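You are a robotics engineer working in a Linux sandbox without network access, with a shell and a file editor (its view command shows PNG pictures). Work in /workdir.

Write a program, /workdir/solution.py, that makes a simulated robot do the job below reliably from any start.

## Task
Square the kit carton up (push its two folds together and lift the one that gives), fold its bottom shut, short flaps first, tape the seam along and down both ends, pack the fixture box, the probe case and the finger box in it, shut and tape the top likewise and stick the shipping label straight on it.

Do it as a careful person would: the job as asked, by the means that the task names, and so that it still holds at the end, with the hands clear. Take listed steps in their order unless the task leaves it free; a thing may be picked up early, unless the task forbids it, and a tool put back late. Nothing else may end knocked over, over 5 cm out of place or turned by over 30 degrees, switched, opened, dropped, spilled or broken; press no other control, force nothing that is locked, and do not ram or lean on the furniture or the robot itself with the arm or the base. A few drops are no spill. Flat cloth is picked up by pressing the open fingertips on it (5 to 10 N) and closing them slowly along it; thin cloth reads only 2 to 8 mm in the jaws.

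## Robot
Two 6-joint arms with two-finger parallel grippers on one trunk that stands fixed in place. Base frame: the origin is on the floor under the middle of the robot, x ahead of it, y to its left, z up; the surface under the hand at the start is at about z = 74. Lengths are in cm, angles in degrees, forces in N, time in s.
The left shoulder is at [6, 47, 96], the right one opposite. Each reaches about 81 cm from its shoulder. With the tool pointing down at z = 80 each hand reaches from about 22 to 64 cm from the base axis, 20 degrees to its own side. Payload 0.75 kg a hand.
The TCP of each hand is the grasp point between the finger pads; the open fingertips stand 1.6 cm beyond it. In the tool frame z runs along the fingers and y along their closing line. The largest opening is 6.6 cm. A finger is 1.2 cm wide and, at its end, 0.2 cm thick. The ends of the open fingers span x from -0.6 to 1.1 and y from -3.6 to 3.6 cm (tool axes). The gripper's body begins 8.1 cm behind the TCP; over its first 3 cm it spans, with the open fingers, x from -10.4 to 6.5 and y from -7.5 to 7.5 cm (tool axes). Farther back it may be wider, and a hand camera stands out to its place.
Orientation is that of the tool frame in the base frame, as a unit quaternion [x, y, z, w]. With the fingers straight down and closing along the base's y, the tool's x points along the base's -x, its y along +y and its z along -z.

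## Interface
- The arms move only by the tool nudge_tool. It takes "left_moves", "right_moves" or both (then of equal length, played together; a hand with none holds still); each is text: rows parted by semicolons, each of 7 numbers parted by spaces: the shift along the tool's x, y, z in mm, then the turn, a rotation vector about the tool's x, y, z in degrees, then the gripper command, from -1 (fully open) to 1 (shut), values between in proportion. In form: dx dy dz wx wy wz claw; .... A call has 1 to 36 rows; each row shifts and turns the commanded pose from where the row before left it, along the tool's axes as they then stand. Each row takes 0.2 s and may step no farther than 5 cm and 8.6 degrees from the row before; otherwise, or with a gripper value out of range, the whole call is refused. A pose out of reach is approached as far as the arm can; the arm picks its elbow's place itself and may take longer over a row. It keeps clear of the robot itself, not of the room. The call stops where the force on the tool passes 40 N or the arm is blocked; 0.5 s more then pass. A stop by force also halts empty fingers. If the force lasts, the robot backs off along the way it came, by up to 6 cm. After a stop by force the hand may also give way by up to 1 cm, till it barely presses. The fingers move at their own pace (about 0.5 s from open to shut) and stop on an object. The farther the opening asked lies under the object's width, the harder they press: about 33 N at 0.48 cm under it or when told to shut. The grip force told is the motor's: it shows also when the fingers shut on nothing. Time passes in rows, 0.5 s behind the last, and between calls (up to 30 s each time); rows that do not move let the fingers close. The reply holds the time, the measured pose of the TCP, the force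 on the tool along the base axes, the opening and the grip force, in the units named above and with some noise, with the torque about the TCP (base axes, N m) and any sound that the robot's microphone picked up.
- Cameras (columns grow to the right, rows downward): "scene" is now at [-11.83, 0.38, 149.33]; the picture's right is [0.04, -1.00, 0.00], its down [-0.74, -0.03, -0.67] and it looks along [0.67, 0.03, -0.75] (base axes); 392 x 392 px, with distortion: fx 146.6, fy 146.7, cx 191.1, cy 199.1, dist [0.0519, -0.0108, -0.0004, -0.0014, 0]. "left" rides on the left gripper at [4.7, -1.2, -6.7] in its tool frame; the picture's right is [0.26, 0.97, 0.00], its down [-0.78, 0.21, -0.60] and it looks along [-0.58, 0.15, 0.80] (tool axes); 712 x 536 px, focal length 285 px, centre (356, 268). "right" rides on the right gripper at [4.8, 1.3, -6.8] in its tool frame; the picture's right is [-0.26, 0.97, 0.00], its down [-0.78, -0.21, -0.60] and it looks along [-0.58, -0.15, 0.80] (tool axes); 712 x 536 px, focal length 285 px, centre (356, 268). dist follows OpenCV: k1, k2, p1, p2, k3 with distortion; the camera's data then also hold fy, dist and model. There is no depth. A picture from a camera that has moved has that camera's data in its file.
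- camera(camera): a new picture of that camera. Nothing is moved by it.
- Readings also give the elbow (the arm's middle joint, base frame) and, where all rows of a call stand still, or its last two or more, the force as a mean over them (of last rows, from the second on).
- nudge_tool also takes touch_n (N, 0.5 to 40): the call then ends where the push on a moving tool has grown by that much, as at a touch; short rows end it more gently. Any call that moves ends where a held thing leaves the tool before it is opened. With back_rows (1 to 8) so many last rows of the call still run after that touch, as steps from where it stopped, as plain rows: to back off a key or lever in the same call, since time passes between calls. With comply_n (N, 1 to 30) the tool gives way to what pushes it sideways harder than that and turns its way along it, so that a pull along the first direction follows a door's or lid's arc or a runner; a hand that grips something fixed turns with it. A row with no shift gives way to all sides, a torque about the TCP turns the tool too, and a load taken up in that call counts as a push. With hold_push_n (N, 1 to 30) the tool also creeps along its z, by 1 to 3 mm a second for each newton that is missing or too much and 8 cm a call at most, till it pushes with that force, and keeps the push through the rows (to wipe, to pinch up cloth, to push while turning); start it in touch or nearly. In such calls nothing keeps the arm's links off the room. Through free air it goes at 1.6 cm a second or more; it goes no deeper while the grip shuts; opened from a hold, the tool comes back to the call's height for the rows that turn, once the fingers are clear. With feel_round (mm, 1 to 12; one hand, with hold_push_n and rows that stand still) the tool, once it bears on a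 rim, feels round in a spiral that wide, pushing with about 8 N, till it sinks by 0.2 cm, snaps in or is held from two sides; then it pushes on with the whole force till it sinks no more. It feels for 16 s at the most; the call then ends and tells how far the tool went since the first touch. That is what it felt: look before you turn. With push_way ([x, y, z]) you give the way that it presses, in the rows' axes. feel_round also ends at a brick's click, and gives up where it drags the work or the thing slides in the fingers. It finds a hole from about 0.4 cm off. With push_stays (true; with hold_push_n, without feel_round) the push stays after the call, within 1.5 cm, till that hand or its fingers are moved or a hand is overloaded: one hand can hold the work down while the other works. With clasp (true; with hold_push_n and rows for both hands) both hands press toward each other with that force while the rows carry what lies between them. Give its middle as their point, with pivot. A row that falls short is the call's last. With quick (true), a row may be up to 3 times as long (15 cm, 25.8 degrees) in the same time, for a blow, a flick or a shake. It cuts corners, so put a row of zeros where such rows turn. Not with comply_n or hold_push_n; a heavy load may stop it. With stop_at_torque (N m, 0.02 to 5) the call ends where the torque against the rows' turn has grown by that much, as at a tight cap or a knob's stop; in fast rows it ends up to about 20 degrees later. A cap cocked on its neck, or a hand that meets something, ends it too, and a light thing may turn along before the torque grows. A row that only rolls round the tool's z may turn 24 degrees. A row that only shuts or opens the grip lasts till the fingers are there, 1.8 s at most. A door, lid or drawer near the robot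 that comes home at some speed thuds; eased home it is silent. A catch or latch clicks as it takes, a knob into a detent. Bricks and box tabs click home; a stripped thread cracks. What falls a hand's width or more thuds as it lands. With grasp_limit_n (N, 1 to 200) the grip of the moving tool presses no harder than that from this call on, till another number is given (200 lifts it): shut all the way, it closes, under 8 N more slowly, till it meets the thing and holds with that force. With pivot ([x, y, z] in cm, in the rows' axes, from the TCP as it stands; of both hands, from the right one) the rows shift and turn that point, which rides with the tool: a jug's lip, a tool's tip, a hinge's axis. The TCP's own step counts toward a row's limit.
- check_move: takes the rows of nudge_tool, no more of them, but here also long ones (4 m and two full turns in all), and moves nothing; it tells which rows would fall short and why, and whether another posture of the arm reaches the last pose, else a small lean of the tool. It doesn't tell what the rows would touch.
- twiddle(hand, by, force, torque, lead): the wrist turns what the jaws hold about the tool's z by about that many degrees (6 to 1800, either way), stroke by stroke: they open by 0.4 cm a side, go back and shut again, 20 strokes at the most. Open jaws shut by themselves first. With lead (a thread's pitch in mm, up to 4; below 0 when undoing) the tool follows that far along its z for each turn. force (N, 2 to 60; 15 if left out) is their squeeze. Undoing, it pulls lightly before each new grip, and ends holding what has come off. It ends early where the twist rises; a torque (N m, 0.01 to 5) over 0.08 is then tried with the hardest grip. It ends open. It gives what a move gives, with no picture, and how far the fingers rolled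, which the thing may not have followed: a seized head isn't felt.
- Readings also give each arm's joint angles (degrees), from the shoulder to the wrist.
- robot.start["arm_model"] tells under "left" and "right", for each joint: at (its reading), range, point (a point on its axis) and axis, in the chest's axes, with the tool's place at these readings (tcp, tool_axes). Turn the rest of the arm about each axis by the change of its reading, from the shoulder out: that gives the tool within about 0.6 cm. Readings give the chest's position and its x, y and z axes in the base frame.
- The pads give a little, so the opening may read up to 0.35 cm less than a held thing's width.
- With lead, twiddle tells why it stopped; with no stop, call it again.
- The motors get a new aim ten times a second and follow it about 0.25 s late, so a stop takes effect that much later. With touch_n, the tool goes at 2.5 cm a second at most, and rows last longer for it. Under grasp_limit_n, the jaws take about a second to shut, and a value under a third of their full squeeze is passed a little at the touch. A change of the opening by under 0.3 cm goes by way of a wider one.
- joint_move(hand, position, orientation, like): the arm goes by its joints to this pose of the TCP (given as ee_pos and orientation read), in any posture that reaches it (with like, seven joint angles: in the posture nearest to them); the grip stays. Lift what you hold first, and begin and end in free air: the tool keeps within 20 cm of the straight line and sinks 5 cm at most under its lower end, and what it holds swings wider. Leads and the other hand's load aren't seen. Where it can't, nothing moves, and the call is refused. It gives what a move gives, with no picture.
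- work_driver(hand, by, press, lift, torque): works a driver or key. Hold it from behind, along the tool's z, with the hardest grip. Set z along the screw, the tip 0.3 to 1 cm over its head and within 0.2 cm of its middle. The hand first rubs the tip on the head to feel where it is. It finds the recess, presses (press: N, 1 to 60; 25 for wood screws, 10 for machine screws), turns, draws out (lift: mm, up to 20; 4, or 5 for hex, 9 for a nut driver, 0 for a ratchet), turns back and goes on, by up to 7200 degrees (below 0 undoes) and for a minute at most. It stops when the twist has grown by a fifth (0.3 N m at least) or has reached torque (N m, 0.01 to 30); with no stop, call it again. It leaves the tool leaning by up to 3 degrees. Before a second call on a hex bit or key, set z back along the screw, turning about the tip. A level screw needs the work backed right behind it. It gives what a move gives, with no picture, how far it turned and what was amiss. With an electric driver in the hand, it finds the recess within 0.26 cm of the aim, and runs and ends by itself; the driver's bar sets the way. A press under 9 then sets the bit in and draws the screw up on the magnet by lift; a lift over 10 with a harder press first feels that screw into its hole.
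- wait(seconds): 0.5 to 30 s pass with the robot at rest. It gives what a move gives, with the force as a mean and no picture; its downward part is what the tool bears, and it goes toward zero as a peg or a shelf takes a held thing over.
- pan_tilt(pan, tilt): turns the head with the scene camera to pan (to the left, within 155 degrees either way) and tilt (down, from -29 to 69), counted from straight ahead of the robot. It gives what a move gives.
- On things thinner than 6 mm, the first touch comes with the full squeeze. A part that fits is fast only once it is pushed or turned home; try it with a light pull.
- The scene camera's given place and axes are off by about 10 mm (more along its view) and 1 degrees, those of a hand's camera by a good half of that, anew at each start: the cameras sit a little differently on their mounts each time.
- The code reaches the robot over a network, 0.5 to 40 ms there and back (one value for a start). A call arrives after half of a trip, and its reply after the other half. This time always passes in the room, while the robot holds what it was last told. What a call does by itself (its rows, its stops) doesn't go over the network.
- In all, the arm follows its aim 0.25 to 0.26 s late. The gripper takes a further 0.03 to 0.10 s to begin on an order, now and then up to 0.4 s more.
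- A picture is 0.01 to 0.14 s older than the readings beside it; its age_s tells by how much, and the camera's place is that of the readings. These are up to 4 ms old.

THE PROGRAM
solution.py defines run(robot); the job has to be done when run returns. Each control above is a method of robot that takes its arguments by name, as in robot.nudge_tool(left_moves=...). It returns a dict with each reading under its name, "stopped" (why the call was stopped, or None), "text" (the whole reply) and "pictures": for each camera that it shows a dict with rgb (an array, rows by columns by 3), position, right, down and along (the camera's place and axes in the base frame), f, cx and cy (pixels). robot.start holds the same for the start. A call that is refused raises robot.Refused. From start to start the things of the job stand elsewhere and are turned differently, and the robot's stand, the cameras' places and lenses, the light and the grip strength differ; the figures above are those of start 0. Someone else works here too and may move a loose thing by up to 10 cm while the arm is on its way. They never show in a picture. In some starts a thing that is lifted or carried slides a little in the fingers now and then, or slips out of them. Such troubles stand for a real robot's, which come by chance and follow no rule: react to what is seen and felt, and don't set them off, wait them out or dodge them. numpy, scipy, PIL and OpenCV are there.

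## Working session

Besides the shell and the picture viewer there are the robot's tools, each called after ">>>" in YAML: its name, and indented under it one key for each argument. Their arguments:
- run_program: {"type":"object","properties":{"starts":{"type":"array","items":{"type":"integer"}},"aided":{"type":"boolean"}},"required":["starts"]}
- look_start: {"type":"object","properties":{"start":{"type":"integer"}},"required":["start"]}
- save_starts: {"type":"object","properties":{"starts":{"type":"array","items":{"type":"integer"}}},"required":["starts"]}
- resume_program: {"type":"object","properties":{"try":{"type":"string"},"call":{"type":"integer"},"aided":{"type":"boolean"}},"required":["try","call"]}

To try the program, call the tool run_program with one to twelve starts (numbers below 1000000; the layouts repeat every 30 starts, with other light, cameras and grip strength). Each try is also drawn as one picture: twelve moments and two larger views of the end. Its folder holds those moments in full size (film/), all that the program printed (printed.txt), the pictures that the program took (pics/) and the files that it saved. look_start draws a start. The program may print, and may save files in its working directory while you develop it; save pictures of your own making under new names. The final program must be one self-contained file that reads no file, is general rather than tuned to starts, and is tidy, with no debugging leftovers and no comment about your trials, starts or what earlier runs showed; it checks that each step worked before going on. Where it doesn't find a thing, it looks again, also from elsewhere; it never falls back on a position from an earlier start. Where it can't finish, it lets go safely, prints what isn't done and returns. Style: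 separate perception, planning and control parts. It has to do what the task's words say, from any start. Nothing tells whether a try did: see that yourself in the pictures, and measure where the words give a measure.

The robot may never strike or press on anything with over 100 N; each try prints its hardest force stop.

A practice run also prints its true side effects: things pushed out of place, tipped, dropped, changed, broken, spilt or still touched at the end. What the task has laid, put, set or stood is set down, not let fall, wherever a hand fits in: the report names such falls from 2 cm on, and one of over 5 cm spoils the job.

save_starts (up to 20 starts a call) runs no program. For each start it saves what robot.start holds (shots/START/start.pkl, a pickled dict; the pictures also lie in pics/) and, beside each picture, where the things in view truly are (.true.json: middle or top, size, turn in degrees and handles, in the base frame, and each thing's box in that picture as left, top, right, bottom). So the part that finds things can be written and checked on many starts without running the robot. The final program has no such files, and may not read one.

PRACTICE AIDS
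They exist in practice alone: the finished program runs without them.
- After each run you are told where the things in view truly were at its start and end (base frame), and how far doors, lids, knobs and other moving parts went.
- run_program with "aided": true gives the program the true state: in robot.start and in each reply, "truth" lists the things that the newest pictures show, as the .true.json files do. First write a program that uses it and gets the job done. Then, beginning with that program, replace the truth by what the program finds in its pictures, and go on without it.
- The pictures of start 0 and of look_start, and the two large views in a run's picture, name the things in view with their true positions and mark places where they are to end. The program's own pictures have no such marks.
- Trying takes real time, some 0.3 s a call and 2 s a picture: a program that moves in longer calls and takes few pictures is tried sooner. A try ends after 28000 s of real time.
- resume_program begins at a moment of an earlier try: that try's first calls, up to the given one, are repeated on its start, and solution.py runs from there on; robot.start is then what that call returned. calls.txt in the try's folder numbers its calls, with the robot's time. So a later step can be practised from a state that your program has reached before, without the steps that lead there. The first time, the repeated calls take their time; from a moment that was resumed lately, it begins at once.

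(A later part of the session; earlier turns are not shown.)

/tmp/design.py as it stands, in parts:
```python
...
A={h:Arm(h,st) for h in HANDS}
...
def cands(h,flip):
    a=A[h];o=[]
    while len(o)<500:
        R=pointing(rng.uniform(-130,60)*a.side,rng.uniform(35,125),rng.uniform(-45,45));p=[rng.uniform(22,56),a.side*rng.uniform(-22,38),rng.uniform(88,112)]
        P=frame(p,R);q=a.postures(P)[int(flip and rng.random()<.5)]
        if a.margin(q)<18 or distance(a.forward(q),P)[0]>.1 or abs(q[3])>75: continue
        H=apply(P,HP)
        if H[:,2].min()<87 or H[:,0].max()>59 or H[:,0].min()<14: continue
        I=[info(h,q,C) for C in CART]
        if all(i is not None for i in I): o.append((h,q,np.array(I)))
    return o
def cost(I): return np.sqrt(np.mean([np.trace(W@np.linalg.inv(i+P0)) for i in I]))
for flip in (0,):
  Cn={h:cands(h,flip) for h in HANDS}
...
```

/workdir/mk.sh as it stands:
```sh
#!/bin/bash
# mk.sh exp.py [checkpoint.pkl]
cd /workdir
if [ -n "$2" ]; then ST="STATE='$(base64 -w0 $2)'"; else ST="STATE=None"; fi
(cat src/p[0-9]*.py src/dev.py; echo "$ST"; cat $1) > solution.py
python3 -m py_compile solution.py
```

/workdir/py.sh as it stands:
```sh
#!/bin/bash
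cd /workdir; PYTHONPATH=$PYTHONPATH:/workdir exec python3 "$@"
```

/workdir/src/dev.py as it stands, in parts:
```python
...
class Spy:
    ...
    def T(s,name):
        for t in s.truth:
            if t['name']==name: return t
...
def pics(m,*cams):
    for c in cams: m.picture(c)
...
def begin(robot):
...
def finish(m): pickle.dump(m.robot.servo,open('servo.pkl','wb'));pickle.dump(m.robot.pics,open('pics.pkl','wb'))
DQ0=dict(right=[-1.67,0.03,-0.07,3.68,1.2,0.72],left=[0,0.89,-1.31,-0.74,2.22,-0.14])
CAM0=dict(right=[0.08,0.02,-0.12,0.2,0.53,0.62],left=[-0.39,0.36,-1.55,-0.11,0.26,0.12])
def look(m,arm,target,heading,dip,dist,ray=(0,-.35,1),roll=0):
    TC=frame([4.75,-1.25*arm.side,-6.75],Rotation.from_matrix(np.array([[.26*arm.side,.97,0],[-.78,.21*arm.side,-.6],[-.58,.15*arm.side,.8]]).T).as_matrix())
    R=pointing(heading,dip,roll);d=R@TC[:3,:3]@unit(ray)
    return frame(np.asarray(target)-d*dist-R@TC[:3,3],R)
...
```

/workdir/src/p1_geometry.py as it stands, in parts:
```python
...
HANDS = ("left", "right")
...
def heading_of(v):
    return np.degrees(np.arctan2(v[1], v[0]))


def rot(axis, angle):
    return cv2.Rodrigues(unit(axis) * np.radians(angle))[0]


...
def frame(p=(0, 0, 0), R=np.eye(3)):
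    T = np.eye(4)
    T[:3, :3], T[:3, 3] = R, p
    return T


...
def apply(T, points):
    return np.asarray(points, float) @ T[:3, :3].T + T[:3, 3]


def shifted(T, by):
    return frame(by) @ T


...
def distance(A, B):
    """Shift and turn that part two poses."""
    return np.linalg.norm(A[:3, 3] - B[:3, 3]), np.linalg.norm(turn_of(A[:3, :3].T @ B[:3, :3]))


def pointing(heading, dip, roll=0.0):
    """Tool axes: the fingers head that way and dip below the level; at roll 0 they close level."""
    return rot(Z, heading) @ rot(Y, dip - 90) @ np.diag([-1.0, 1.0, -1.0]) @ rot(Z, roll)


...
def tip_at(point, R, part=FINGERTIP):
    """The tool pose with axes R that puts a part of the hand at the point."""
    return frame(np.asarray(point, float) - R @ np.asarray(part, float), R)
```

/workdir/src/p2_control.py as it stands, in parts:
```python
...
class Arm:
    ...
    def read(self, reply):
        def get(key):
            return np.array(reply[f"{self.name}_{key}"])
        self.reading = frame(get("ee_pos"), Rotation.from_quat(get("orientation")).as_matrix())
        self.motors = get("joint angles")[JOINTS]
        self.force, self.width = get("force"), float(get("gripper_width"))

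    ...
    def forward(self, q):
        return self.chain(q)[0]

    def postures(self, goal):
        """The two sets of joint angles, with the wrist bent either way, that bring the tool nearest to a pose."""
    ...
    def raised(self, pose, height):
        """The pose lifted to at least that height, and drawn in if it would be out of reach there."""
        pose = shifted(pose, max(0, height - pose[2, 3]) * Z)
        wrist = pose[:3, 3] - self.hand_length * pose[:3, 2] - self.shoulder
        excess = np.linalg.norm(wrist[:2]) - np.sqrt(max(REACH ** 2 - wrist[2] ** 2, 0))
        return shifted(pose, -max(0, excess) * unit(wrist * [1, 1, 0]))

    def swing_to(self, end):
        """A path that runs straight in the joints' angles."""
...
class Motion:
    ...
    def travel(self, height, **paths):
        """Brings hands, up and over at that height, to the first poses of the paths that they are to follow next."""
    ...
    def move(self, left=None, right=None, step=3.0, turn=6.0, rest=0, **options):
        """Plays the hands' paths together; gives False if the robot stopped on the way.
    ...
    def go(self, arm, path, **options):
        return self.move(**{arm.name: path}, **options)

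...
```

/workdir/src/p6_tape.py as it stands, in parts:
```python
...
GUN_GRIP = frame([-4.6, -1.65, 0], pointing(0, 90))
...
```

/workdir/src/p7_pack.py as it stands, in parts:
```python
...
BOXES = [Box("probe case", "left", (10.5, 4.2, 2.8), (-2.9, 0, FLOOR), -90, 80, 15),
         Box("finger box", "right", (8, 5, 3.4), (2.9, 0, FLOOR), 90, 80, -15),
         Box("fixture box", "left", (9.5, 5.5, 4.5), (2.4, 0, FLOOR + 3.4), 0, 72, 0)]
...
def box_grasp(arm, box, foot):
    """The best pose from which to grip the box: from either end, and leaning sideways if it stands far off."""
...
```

```bash
cd /workdir && python3 - <<'E'
s=open('/tmp/design.py').read()
s=s[:s.index('for flip in (0,):')]
s=s.replace("len(o)<500","len(o)<1200").replace("q=a.postures(P)[int(flip and rng.random()<.5)]","q=(a.postures(P)[0]/2).round()*2;P=a.forward(q)").replace("H[:,2].min()<87","H[:,2].min()<88").replace("H[:,0].max()>59","H[:,0].max()>58")
s+='''
import itertools
Cn={h:cands(h,0) for h in HANDS};k=7
S=[Cn[h][i] for h in HANDS for i in range(k)]
for it in range(3):
    for i in range(2*k):
        B=sum(s[2] for j,s in enumerate(S) if j!=i);S[i]=min(Cn[S[i][0]],key=lambda c:cost(B+c[2]))
print(cost(sum(s[2] for s in S)))
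for h in HANDS:
    a=A[h];home=a.postures(frame([30,a.side*30,102],pointing(-a.side*35,80)))[0];print(home.round())
    Q=[home]+[s[1] for s in S if s[0]==h];n=len(Q);D=np.zeros((n,n));Zm=D.copy()
    for i in range(n):
        for j in range(n):
            Ps=[a.forward(Q[i]+(Q[j]-Q[i])*t) for t in np.linspace(0,1,15)];H=np.vstack([apply(P,HP) for P in Ps])
            Zm[i,j]=H[:,2].min();D[i,j]=sum(max(np.divide(distance(P,R),(3,6))) for P,R in zip(Ps,Ps[1:]))+500*(H[:,2].min()<86)+500*(H[:,0].max()>60)
    best=min(itertools.permutations(range(1,n)),key=lambda p:sum(D[i,j] for i,j in zip((0,)+p,p+(0,))))
    print(h,[Q[i].astype(int).tolist() for i in best],[(round(D[i,j]),round(Zm[i,j])) for i,j in zip((0,)+best,best+(0,))])
'''
open('/tmp/design2.py','w').write(s)
E
time ./py.sh /tmp/design2.py
```

```text
0.14712638423114135
[ 35. -18. 117.  -0.  71.   0.]
left [[52, 52, 40, 34, 90, 110], [64, 0, 116, -46, 30, 48], [74, 34, 58, -28, 106, -38], [44, 32, 76, -20, 82, -94], [38, 52, 46, 42, 70, -84], [14, -30, 154, 62, 46, -138], [-10, 2, 110, 52, 76, -116]] [(18, 90), (23, 90), (15, 96), (8, 88), (12, 86), (14, 89), (7, 92), (13, 98)]
[ 35. -18. 117.  -0.  71.   0.]
right [[20, -24, 144, 72, 24, -42], [-6, 32, 90, 46, 88, -118], [-18, -14, 152, 54, 66, -154], [64, 26, 90, -22, 88, -34], [60, -12, 124, -48, 26, 30], [60, 48, 48, -40, 84, 62], [42, 42, 46, 30, 108, 74]] [(11, 96), (15, 88), (7, 88), (19, 86), (15, 88), (11, 90), (13, 89), (13, 97)]
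real	0m26.309s
user	0m26.093s
sys	0m0.168s
```

```bash
cd /workdir && cat > src/e30.py <<'E'
SURVEY={"left":[[52, 52, 40, 34, 90, 110], [64, 0, 116, -46, 30, 48], [74, 34, 58, -28, 106, -38], [44, 32, 76, -20, 82, -94], [38, 52, 46, 42, 70, -84], [14, -30, 154, 62, 46, -138], [-10, 2, 110, 52, 76, -116]],
"right":[[20, -24, 144, 72, 24, -42], [-6, 32, 90, 46, 88, -118], [-18, -14, 152, 54, 66, -154], [64, 26, 90, -22, 88, -34], [60, -12, 124, -48, 26, 30], [60, 48, 48, -40, 84, 62], [42, 42, 46, 30, 108, 74]]}
HOME=np.array([35.,-18,117,0,71,0])
def run(robot):
    for h in HANDS: DQ0[h]=np.zeros(6);CAM0[h]=np.zeros(6)
    m=begin(robot);L,R=m.left,m.right;m.robot.verbose=0
    pickle.dump(robot.start,open('start.pkl','wb'))
    m.move(L.swing_to(HOME),R.swing_to(HOME));pics(m,'scene');T={t['name']:t for t in m.robot.truth}
    for a in (R,L):
        for q in SURVEY[a.name]:
            m.go(a,a.swing_to(np.array(q,float)),rest=2);pics(m,a.name)
        m.go(a,a.swing_to(HOME))
    pics(m,'scene');T.update({t['name']:t for t in m.robot.truth})
    for b in BOXES:
        a=m.arms[b.hand];t=T[b.name];F=frame([*t['centre'][:2],74],rot(Z,t['yaw']))
        m.travel(98,**{a.name:a.raised(look(m,a,F[:3,3],heading_of(F[:3,3]-a.shoulder),70,26),90)});pics(m,a.name)
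        m.travel(92,**{a.name:shifted(box_grasp(a,b,F),10*Z)});pics(m,a.name)
    t=T['shipping label'];F=frame(t['centre'],rot(Z,t['yaw']+90))
    m.travel(98,left=look(m,L,F[:3,3],heading_of(F[:3,3]-L.shoulder),60,24));pics(m,'left')
    m.travel(98,left=F@tip_at([-11,0,6],pointing(0,30,-90)));pics(m,'left')
    t=T.get('red tape gun',dict(centre=[52,-38,76.9],yaw=10));F=frame(t['centre'],rot(Z,t['yaw']))
    m.travel(98,right=look(m,R,F[:3,3],heading_of(F[:3,3]-R.shoulder),70,30));pics(m,'right')
    m.travel(98,right=shifted(F@GUN_GRIP,11*Z));pics(m,'right')
    finish(m)
E
./mk.sh src/e30.py && python3 dry.py 1 | tail
```

```text
(no output)
```

>>> run_program:
  starts: [0,1,22,24,14,26]
  aided: true

```text
start 0: the program ran to its end; ended at 136 s after 83 calls; force stops 0; side effects: none; picture: runs/057_start0/film.png
truly, at the start (base frame, cm): kit carton middle [48.0, 3.5, 74.2], turned -90.0 degrees; fixture box middle [37.5, 27.2, 76.2], turned -162.0 degrees; kit carton inside top [43.5, 3.5, 82.8], turned -90.0 degrees; probe case middle [48.6, 27.9, 75.4], turned -80.0 degrees; finger box middle [35.8, -29.9, 75.7], turned -81.0 degrees; shipping label middle [60.7, 31.7, 81.5], turned -107.0 degrees; kit carton back bottom flap middle [38.6, -13.5, 75.2], turned to 0.0 degrees (shut 90.0, open 0.0); kit carton back wall middle [48.0, -13.5, 75.2], turned to 178.0 degrees (shut 90.0, open 0.0); kit carton front bottom flap middle [38.6, 3.5, 74.2], turned to 0.0 degrees (shut 90.0, open 0.0); kit carton left bottom flap middle [39.0, 7.0, 74.9], turned to 0.0 degrees (shut 90.0, open 0.0); kit carton left wall middle [48.0, 7.0, 74.9], turned to 2.0 degrees (shut 90.0, open 0.0); kit carton back top flap middle [57.4,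 -13.5, 75.2], turned to 0.0 degrees (shut 90.0, open 0.0); label feeder middle [63.2, 30.9, 77.7], turned -107.0 degrees; kit carton left top flap middle [57.0, 7.0, 74.9], turned to 0.0 degrees (shut 90.0, open 0.0); kit carton front top flap middle [57.4, 3.5, 74.2], turned to 0.0 degrees (shut 90.0, open 0.0); red tape gun middle [51.6, -42.4, 76.9], turned 26.0 degrees
truly, at the end (base frame, cm): fixture box middle [37.5, 27.2, 76.2], turned -162.0 degrees; kit carton inside top [43.5, 3.5, 82.8], turned -90.0 degrees; probe case middle [48.6, 27.9, 75.4], turned -80.0 degrees; finger box middle [35.8, -29.9, 75.7], turned -81.0 degrees; shipping label middle [60.7, 31.7, 81.5], turned -107.0 degrees; red tape gun middle [51.6, -42.4, 76.9], turned 26.0 degrees; label feeder middle [63.2, 30.9, 77.7], turned -107.0 degrees; kit carton left wall middle [48.0, 7.0, 74.9], turned to 2.0 degrees (shut 90.0, open 0.0); kit carton left top flap middle [57.0, 7.0, 74.9], turned to 0.0 degrees (shut 90.0, open 0.0); kit carton right wall middle [48.0, -17.0, 74.5], turned to 2.0 degrees (shut 90.0, open 0.0); kit carton left bottom flap middle [39.0, 7.0, 74.9], turned to 0.0 degrees (shut 90.0, open 0.0); kit carton right bottom flap middle [39.0, -17.0, 74.5], turned to -0.0 degrees (shut 90.0, open 0.0); kit carton back wall middle [48.0, -13.5, 75.2], turned to 178.0 degrees (shut 90.0, open 0.0); kit carton front bottom flap middle [38.6, 3.5, 74.2], turned to 0.0 degrees (shut 90.0, open 0.0); kit carton back top flap middle [57.4, -13.5, 75.2], turned to 0.0 degrees (shut 90.0, open 0.0); kit carton back bottom flap middle [38.6, -13.5, 75.2], turned to 0.0 degrees (shut 90.0, open 0.0)
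truly, parts that move: kit carton back bottom flap turns from 90 (shut) to 0 (open) degrees: 0 at the start, 0 to 0 on the way, 0 at the end; kit carton back wall turns from 90 (shut) to 0 (open) degrees: 178 at the start, 178 to 178 on the way, 178 at the end; kit carton front bottom flap turns from 90 (shut) to 0 (open) degrees: 0 at the start, 0 to 0 on the way, 0 at the end; kit carton left bottom flap turns from 90 (shut) to 0 (open) degrees: 0 at the start, 0 to 0 on the way, 0 at the end; kit carton left wall turns from 90 (shut) to 0 (open) degrees: 2 at the start, 2 to 2 on the way, 2 at the end; kit carton back top flap turns from 90 (shut) to 0 (open) degrees: 0 at the start, 0 to 0 on the way, 0 at the end; kit carton left top flap turns from 90 (shut) to 0 (open) degrees: 0 at the start, 0 to 0 on the way, 0 at the end; kit carton front top flap turns from 90 (shut) to 0 (open) degrees: 0 at the start, 0 to 0 on the way, 0 at the end

start 1: the program ran to its end; ended at 161 s after 93 calls; force stops 0; side effects: none; picture: runs/057_start1/film.png
truly, at the start (base frame, cm): kit carton middle [43.0, 3.5, 74.2], turned -90.0 degrees; fixture box middle [30.1, 26.3, 76.2], turned 98.0 degrees; kit carton inside top [38.5, 3.5, 82.8], turned -90.0 degrees; probe case middle [63.9, 19.1, 75.4], turned -93.0 degrees; finger box middle [35.7, -32.4, 75.7], turned -115.0 degrees; shipping label middle [50.7, 30.0, 81.5], turned -88.0 degrees; kit carton back bottom flap middle [33.6, -13.5, 75.2], turned to 0.0 degrees (shut 90.0, open 0.0); kit carton back wall middle [43.0, -13.5, 75.2], turned to 178.0 degrees (shut 90.0, open 0.0); label feeder middle [53.3, 30.1, 77.7], turned -88.0 degrees; kit carton left wall middle [43.0, 7.0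, 74.9], turned to 2.0 degrees (shut 90.0, open 0.0); kit carton left bottom flap middle [34.0, 7.0, 74.9], turned to 0.0 degrees (shut 90.0, open 0.0); kit carton front bottom flap middle [33.6, 3.5, 74.2], turned to 0.0 degrees (shut 90.0, open 0.0); kit carton left top flap middle [52.0, 7.0, 74.9], turned to 0.0 degrees (shut 90.0, open 0.0); kit carton back top flap middle [52.4, -13.5, 75.2], turned to 0.0 degrees (shut 90.0, open 0.0); kit carton front top flap middle [52.4, 3.5, 74.2], turned to 0.0 degrees (shut 90.0, open 0.0)
truly, at the end (base frame, cm): fixture box middle [30.1, 26.3, 76.2], turned 98.0 degrees; kit carton inside top [38.5, 3.5, 82.8], turned -90.0 degrees; probe case middle [63.9, 19.1, 75.4], turned -93.0 degrees; finger box middle [35.7, -32.4, 75.7], turned -115.0 degrees; shipping label middle [50.7, 30.0, 81.5], turned -88.0 degrees; red tape gun middle [60.6, -38.4, 76.9], turned 1.0 degrees; label feeder middle [53.3, 30.1, 77.7], turned -88.0 degrees; kit carton left bottom flap middle [34.0, 7.0, 74.9], turned to 0.0 degrees (shut 90.0, open 0.0); kit carton left wall middle [43.0, 7.0, 74.9], turned to 2.0 degrees (shut 90.0, open 0.0); kit carton right top flap middle [52.0, -17.0, 74.5], turned to -0.0 degrees (shut 90.0, open 0.0); kit carton front bottom flap middle [33.6, 3.5, 74.2], turned to 0.0 degrees (shut 90.0, open 0.0); kit carton left top flap middle [52.0, 7.0, 74.9], turned to 0.0 degrees (shut 90.0, open 0.0); kit carton back top flap middle [52.4, -13.5, 75.2], turned to 0.0 degrees (shut 90.0, open 0.0); box file middle [80.5, -60.0, 92.0], turned -90.0 degrees; kit carton back wall middle [43.0, -13.5, 75.2], turned to 178.0 degrees (shut 90.0, open 0.0); kit carton back bottom flap middle [33.6, -13.5, 75.2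], turned to 0.0 degrees (shut 90.0, open 0.0)
truly, parts that move: kit carton back bottom flap turns from 90 (shut) to 0 (open) degrees: 0 at the start, 0 to 0 on the way, 0 at the end; kit carton back wall turns from 90 (shut) to 0 (open) degrees: 178 at the start, 178 to 178 on the way, 178 at the end; kit carton left wall turns from 90 (shut) to 0 (open) degrees: 2 at the start, 2 to 2 on the way, 2 at the end; kit carton left bottom flap turns from 90 (shut) to 0 (open) degrees: 0 at the start, 0 to 0 on the way, 0 at the end; kit carton front bottom flap turns from 90 (shut) to 0 (open) degrees: 0 at the start, 0 to 0 on the way, 0 at the end; kit carton left top flap turns from 90 (shut) to 0 (open) degrees: 0 at the start, 0 to 0 on the way, 0 at the end; kit carton back top flap turns from 90 (shut) to 0 (open) degrees: 0 at the start, 0 to 0 on the way, 0 at the end; kit carton front top flap turns from 90 (shut) to 0 (open) degrees: 0 at the start, 0 to 0 on the way, 0 at the end

start 22: the program ran to its end; ended at 145 s after 91 calls; force stops 0; side effects: none; picture: runs/057_start22/film.png
truly, at the start (base frame, cm): kit carton middle [48.0, 3.5, 74.2], turned -90.0 degrees; fixture box middle [37.9, 34.3, 76.2], turned -69.0 degrees; kit carton inside top [43.5, 3.5, 82.8], turned -90.0 degrees; probe case middle [50.9, 22.6, 75.4], turned -11.0 degrees; finger box middle [37.1, -34.5, 75.7], turned -65.0 degrees; shipping label middle [64.2, 26.8, 81.5], turned -107.0 degrees; kit carton back bottom flap middle [38.6, -13.5, 75.2], turned to 0.0 degrees (shut 90.0, open 0.0); kit carton back wall middle [48.0, -13.5, 75.2], turned to 178.0 degrees (shut 90.0, open 0.0); kit carton front bottom flap middle [38.6, 3.5,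 74.2], turned to 0.0 degrees (shut 90.0, open 0.0); label feeder middle [66.7, 26.0, 77.7], turned -107.0 degrees; kit carton left bottom flap middle [39.0, 7.0, 74.9], turned to 0.0 degrees (shut 90.0, open 0.0); kit carton left wall middle [48.0, 7.0, 74.9], turned to 2.0 degrees (shut 90.0, open 0.0); kit carton back top flap middle [57.4, -13.5, 75.2], turned to 0.0 degrees (shut 90.0, open 0.0); kit carton left top flap middle [57.0, 7.0, 74.9], turned to 0.0 degrees (shut 90.0, open 0.0); kit carton front top flap middle [57.4, 3.5, 74.2], turned to 0.0 degrees (shut 90.0, open 0.0); red tape gun middle [49.0, -39.1, 76.9], turned -2.0 degrees
truly, at the end (base frame, cm): fixture box middle [37.9, 34.3, 76.2], turned -69.0 degrees; kit carton inside top [43.5, 3.5, 82.8], turned -90.0 degrees; probe case middle [50.9, 22.6, 75.4], turned -11.0 degrees; finger box middle [37.1, -34.5, 75.7], turned -65.0 degrees; shipping label middle [64.2, 26.8, 81.5], turned -107.0 degrees; red tape gun middle [49.0, -39.1, 76.9], turned -2.0 degrees; label feeder middle [66.7, 26.0, 77.7], turned -107.0 degrees; kit carton left wall middle [48.0, 7.0, 74.9], turned to 2.0 degrees (shut 90.0, open 0.0); kit carton right wall middle [48.0, -17.0, 74.5], turned to 2.0 degrees (shut 90.0, open 0.0); kit carton left top flap middle [57.0, 7.0, 74.9], turned to 0.0 degrees (shut 90.0, open 0.0); kit carton right bottom flap middle [39.0, -17.0, 74.5], turned to -0.0 degrees (shut 90.0, open 0.0); kit carton right top flap middle [57.0, -17.0, 74.5], turned to -0.0 degrees (shut 90.0, open 0.0); kit carton left bottom flap middle [39.0, 7.0, 74.9], turned to 0.0 degrees (shut 90.0, open 0.0); kit carton back wall middle [48.0, -13.5, 75.2], turned to 178.0 degrees (shut 90.0, open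 0.0); kit carton back bottom flap middle [38.6, -13.5, 75.2], turned to 0.0 degrees (shut 90.0, open 0.0); kit carton back top flap middle [57.4, -13.5, 75.2], turned to 0.0 degrees (shut 90.0, open 0.0)
truly, parts that move: kit carton back bottom flap turns from 90 (shut) to 0 (open) degrees: 0 at the start, 0 to 0 on the way, 0 at the end; kit carton back wall turns from 90 (shut) to 0 (open) degrees: 178 at the start, 178 to 178 on the way, 178 at the end; kit carton front bottom flap turns from 90 (shut) to 0 (open) degrees: 0 at the start, 0 to 0 on the way, 0 at the end; kit carton left bottom flap turns from 90 (shut) to 0 (open) degrees: 0 at the start, 0 to 0 on the way, 0 at the end; kit carton left wall turns from 90 (shut) to 0 (open) degrees: 2 at the start, 2 to 2 on the way, 2 at the end; kit carton back top flap turns from 90 (shut) to 0 (open) degrees: 0 at the start, 0 to 0 on the way, 0 at the end; kit carton left top flap turns from 90 (shut) to 0 (open) degrees: 0 at the start, 0 to 0 on the way, 0 at the end; kit carton front top flap turns from 90 (shut) to 0 (open) degrees: 0 at the start, 0 to 0 on the way, 0 at the end

start 24: the program ran to its end; ended at 135 s after 84 calls; force stops 0; side effects: none; picture: runs/057_start24/film.png
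truly, at the start (base frame, cm): kit carton middle [43.0, 8.5, 74.2], turned -90.0 degrees; fixture box middle [30.2, 32.1, 76.2], turned 148.0 degrees; kit carton inside top [38.5, 8.5, 82.8], turned -90.0 degrees; probe case middle [42.7, 33.0, 75.4], turned 119.0 degrees; finger box middle [31.2, -29.8, 75.7], turned -89.0 degrees; shipping label middle [58.1, 28.0, 81.5], turned -109.0 degrees; kit carton back bottom flap middle [33.6, -8.5, 75.2], turned to 0.0 degrees (shut 90.0, open 0.0); kit carton back wall middle [43.0, -8.5, 75.2], turned to 178.0 degrees (shut 90.0, open 0.0); kit carton front bottom flap middle [33.6, 8.5, 74.2], turned to 0.0 degrees (shut 90.0, open 0.0); kit carton left bottom flap middle [34.0, 12.0, 74.9], turned to 0.0 degrees (shut 90.0, open 0.0); kit carton left wall middle [43.0, 12.0, 74.9], turned to 2.0 degrees (shut 90.0, open 0.0); kit carton back top flap middle [52.4, -8.5, 75.2], turned to 0.0 degrees (shut 90.0, open 0.0); kit carton front top flap middle [52.4, 8.5, 74.2], turned to 0.0 degrees (shut 90.0, open 0.0); kit carton left top flap middle [52.0, 12.0, 74.9], turned to 0.0 degrees (shut 90.0, open 0.0); label feeder middle [60.6, 27.2, 77.7], turned -109.0 degrees; red tape gun middle [54.2, -32.8, 76.9], turned 14.0 degrees
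truly, at the end (base frame, cm): kit carton middle [43.0, 8.5, 74.2], turned -90.0 degrees; fixture box middle [30.2, 32.1, 76.2], turned 148.0 degrees; kit carton inside top [38.5, 8.5, 82.8], turned -90.0 degrees; probe case middle [42.7, 33.0, 75.4], turned 119.0 degrees; finger box middle [31.2, -29.8, 75.7], turned -89.0 degrees; shipping label middle [58.1, 28.0, 81.5], turned -109.0 degrees; red tape gun middle [54.2, -32.8, 76.9], turned 14.0 degrees; label feeder middle [60.6, 27.2, 77.7], turned -109.0 degrees; kit carton left wall middle [43.0, 12.0, 74.9], turned to 2.0 degrees (shut 90.0, open 0.0); kit carton left top flap middle [52.0, 12.0, 74.9], turned to 0.0 degrees (shut 90.0, open 0.0); kit carton left bottom flap middle [34.0, 12.0, 74.9], turned to 0.0 degrees (shut 90.0, open 0.0); kit carton right top flap middle [52.0, -12.0, 74.5], turned to -0.0 degrees (shut 90.0, open 0.0); kit carton front top flap middle [52.4, 8.5, 74.2], turned to 0.0 degrees (shut 90.0, open 0.0); kit carton right wall middle [43.0, -12.0, 74.5], turned to 2.0 degrees (shut 90.0, open 0.0); kit carton front bottom flap middle [33.6, 8.5, 74.2], turned to 0.0 degrees (shut 90.0, open 0.0); kit carton back top flap middle [52.4, -8.5, 75.2], turned to 0.0 degrees (shut 90.0, open 0.0)
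truly, parts that move: kit carton back bottom flap turns from 90 (shut) to 0 (open) degrees: 0 at the start, 0 to 0 on the way, 0 at the end; kit carton back wall turns from 90 (shut) to 0 (open) degrees: 178 at the start, 178 to 178 on the way, 178 at the end; kit carton front bottom flap turns from 90 (shut) to 0 (open) degrees: 0 at the start, 0 to 0 on the way, 0 at the end; kit carton left bottom flap turns from 90 (shut) to 0 (open) degrees: 0 at the start, 0 to 0 on the way, 0 at the end; kit carton left wall turns from 90 (shut) to 0 (open) degrees: 2 at the start, 2 to 2 on the way, 2 at the end; kit carton back top flap turns from 90 (shut) to 0 (open) degrees: 0 at the start, 0 to 0 on the way, 0 at the end; kit carton front top flap turns from 90 (shut) to 0 (open) degrees: 0 at the start, 0 to 0 on the way, 0 at the end; kit carton left top flap turns from 90 (shut) to 0 (open) degrees: 0 at the start, 0 to 0 on the way, 0 at the end

start 14: the program ran to its end; ended at 144 s after 89 calls; force stops 0; side effects: none; picture: runs/057_start14/film.png
truly, at the start (base frame, cm): kit carton middle [38.0, 3.5, 74.2], turned -90.0 degrees; fixture box middle [34.8, 24.9, 76.2], turned -106.0 degrees; kit carton inside top [33.5, 3.5, 82.8], turned -90.0 degrees; probe case middle [37.3, 39.2, 75.4], turned 66.0 degrees; finger box middle [27.7, -32.5, 75.7], turned -82.0 degrees; shipping label middle [53.7, 28.3, 81.5], turned -117.0 degrees; kit carton back wall middle [38.0, -13.5, 75.2], turned to 178.0 degrees (shut 90.0, open 0.0); kit carton back bottom flap middle [28.6, -13.5, 75.2], turned to 0.0 degrees (shut 90.0, open 0.0); kit carton front bottom flap middle [28.6, 3.5, 74.2], turned to 0.0 degrees (shut 90.0, open 0.0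); kit carton back top flap middle [47.4, -13.5, 75.2], turned to 0.0 degrees (shut 90.0, open 0.0); kit carton left wall middle [38.0, 7.0, 74.9], turned to 2.0 degrees (shut 90.0, open 0.0); kit carton left bottom flap middle [29.0, 7.0, 74.9], turned to 0.0 degrees (shut 90.0, open 0.0); kit carton front top flap middle [47.4, 3.5, 74.2], turned to 0.0 degrees (shut 90.0, open 0.0); kit carton left top flap middle [47.0, 7.0, 74.9], turned to 0.0 degrees (shut 90.0, open 0.0); red tape gun middle [48.5, -36.8, 76.9], turned 9.0 degrees; label feeder middle [56.1, 27.1, 77.7], turned -117.0 degrees
truly, at the end (base frame, cm): fixture box middle [34.8, 24.9, 76.2], turned -106.0 degrees; kit carton inside top [33.5, 3.5, 82.8], turned -90.0 degrees; probe case middle [37.3, 39.2, 75.4], turned 66.0 degrees; finger box middle [27.7, -32.5, 75.7], turned -82.0 degrees; shipping label middle [53.7, 28.3, 81.5], turned -117.0 degrees; red tape gun middle [48.5, -36.8, 76.9], turned 9.0 degrees; label feeder middle [56.1, 27.1, 77.7], turned -117.0 degrees; kit carton right top flap middle [47.0, -17.0, 74.5], turned to -0.0 degrees (shut 90.0, open 0.0); kit carton right wall middle [38.0, -17.0, 74.5], turned to 2.0 degrees (shut 90.0, open 0.0); kit carton left wall middle [38.0, 7.0, 74.9], turned to 2.0 degrees (shut 90.0, open 0.0); kit carton left top flap middle [47.0, 7.0, 74.9], turned to 0.0 degrees (shut 90.0, open 0.0); kit carton back top flap middle [47.4, -13.5, 75.2], turned to 0.0 degrees (shut 90.0, open 0.0); kit carton back wall middle [38.0, -13.5, 75.2], turned to 178.0 degrees (shut 90.0, open 0.0); kit carton left bottom flap middle [29.0, 7.0, 74.9], turned to 0.0 degrees (shut 90.0, open 0.0); kit carton back bottom flap middle [28.6, -13.5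, 75.2], turned to 0.0 degrees (shut 90.0, open 0.0); kit carton front bottom flap middle [28.6, 3.5, 74.2], turned to 0.0 degrees (shut 90.0, open 0.0)
truly, parts that move: kit carton back wall turns from 90 (shut) to 0 (open) degrees: 178 at the start, 178 to 178 on the way, 178 at the end; kit carton back bottom flap turns from 90 (shut) to 0 (open) degrees: 0 at the start, 0 to 0 on the way, 0 at the end; kit carton front bottom flap turns from 90 (shut) to 0 (open) degrees: 0 at the start, 0 to 0 on the way, 0 at the end; kit carton back top flap turns from 90 (shut) to 0 (open) degrees: 0 at the start, 0 to 0 on the way, 0 at the end; kit carton left wall turns from 90 (shut) to 0 (open) degrees: 2 at the start, 2 to 2 on the way, 2 at the end; kit carton left bottom flap turns from 90 (shut) to 0 (open) degrees: 0 at the start, 0 to 0 on the way, 0 at the end; kit carton front top flap turns from 90 (shut) to 0 (open) degrees: 0 at the start, 0 to 0 on the way, 0 at the end; kit carton left top flap turns from 90 (shut) to 0 (open) degrees: 0 at the start, 0 to 0 on the way, 0 at the end

start 26: the program ran to its end; ended at 143 s after 92 calls; force stops 0; side effects: none; picture: runs/057_start26/film.png
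truly, at the start (base frame, cm): kit carton middle [43.0, 8.5, 74.2], turned -90.0 degrees; fixture box middle [34.3, 30.0, 76.2], turned 59.0 degrees; kit carton inside top [38.5, 8.5, 82.8], turned -90.0 degrees; probe case middle [49.4, 29.3, 75.4], turned -79.0 degrees; finger box middle [32.2, -30.2, 75.7], turned -75.0 degrees; shipping label middle [63.5, 29.4, 81.5], turned -62.0 degrees; kit carton left bottom flap middle [34.0, 12.0, 74.9], turned to 0.0 degrees (shut 90.0, open 0.0); kit carton left wall middle [43.0, 12.0, 74.9], turned to 2.0 degrees (shut 90.0, open 0.0); kit carton back bottom flap middle [33.6, -8.5, 75.2], turned to 0.0 degrees (shut 90.0, open 0.0); kit carton front bottom flap middle [33.6, 8.5, 74.2], turned to 0.0 degrees (shut 90.0, open 0.0); kit carton back wall middle [43.0, -8.5, 75.2], turned to 178.0 degrees (shut 90.0, open 0.0); kit carton left top flap middle [52.0, 12.0, 74.9], turned to 0.0 degrees (shut 90.0, open 0.0); kit carton front top flap middle [52.4, 8.5, 74.2], turned to 0.0 degrees (shut 90.0, open 0.0); kit carton back top flap middle [52.4, -8.5, 75.2], turned to 0.0 degrees (shut 90.0, open 0.0); label feeder middle [65.8, 30.6, 77.7], turned -62.0 degrees
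truly, at the end (base frame, cm): fixture box middle [34.3, 30.0, 76.2], turned 59.0 degrees; kit carton inside top [38.5, 8.5, 82.8], turned -90.0 degrees; probe case middle [49.4, 29.3, 75.4], turned -79.0 degrees; finger box middle [32.2, -30.2, 75.7], turned -75.0 degrees; shipping label middle [63.5, 29.4, 81.5], turned -62.0 degrees; red tape gun middle [57.4, -36.0, 76.9], turned 6.0 degrees; kit carton left top flap middle [52.0, 12.0, 74.9], turned to 0.0 degrees (shut 90.0, open 0.0); label feeder middle [65.8, 30.6, 77.7], turned -62.0 degrees; kit carton left wall middle [43.0, 12.0, 74.9], turned to 2.0 degrees (shut 90.0, open 0.0); kit carton front top flap middle [52.4, 8.5, 74.2], turned to 0.0 degrees (shut 90.0, open 0.0); kit carton left bottom flap middle [34.0, 12.0, 74.9], turned to 0.0 degrees (shut 90.0, open 0.0); kit carton front bottom flap middle [33.6, 8.5, 74.2], turned to 0.0 degrees (shut 90.0, open 0.0); kit carton right top flap middle [52.0, -12.0, 74.5], turned to -0.0 degrees (shut 90.0, open 0.0); kit carton back top flap middle [52.4, -8.5, 75.2], turned to 0.0 degrees (shut 90.0, open 0.0); box file middle [80.5, -55.0, 92.0], turned -90.0 degrees; kit carton back wall middle [43.0, -8.5, 75.2], turned to 178.0 degrees (shut 90.0, open 0.0)
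truly, parts that move: kit carton left bottom flap turns from 90 (shut) to 0 (open) degrees: 0 at the start, 0 to 0 on the way, 0 at the end; kit carton left wall turns from 90 (shut) to 0 (open) degrees: 2 at the start, 2 to 2 on the way, 2 at the end; kit carton back bottom flap turns from 90 (shut) to 0 (open) degrees: 0 at the start, 0 to 0 on the way, 0 at the end; kit carton front bottom flap turns from 90 (shut) to 0 (open) degrees: 0 at the start, 0 to 0 on the way, 0 at the end; kit carton back wall turns from 90 (shut) to 0 (open) degrees: 178 at the start, 178 to 178 on the way, 178 at the end; kit carton left top flap turns from 90 (shut) to 0 (open) degrees: 0 at the start, 0 to 0 on the way, 0 at the end; kit carton front top flap turns from 90 (shut) to 0 (open) degrees: 0 at the start, 0 to 0 on the way, 0 at the end; kit carton back top flap turns from 90 (shut) to 0 (open) degrees: 0 at the start, 0 to 0 on the way, 0 at the end
```

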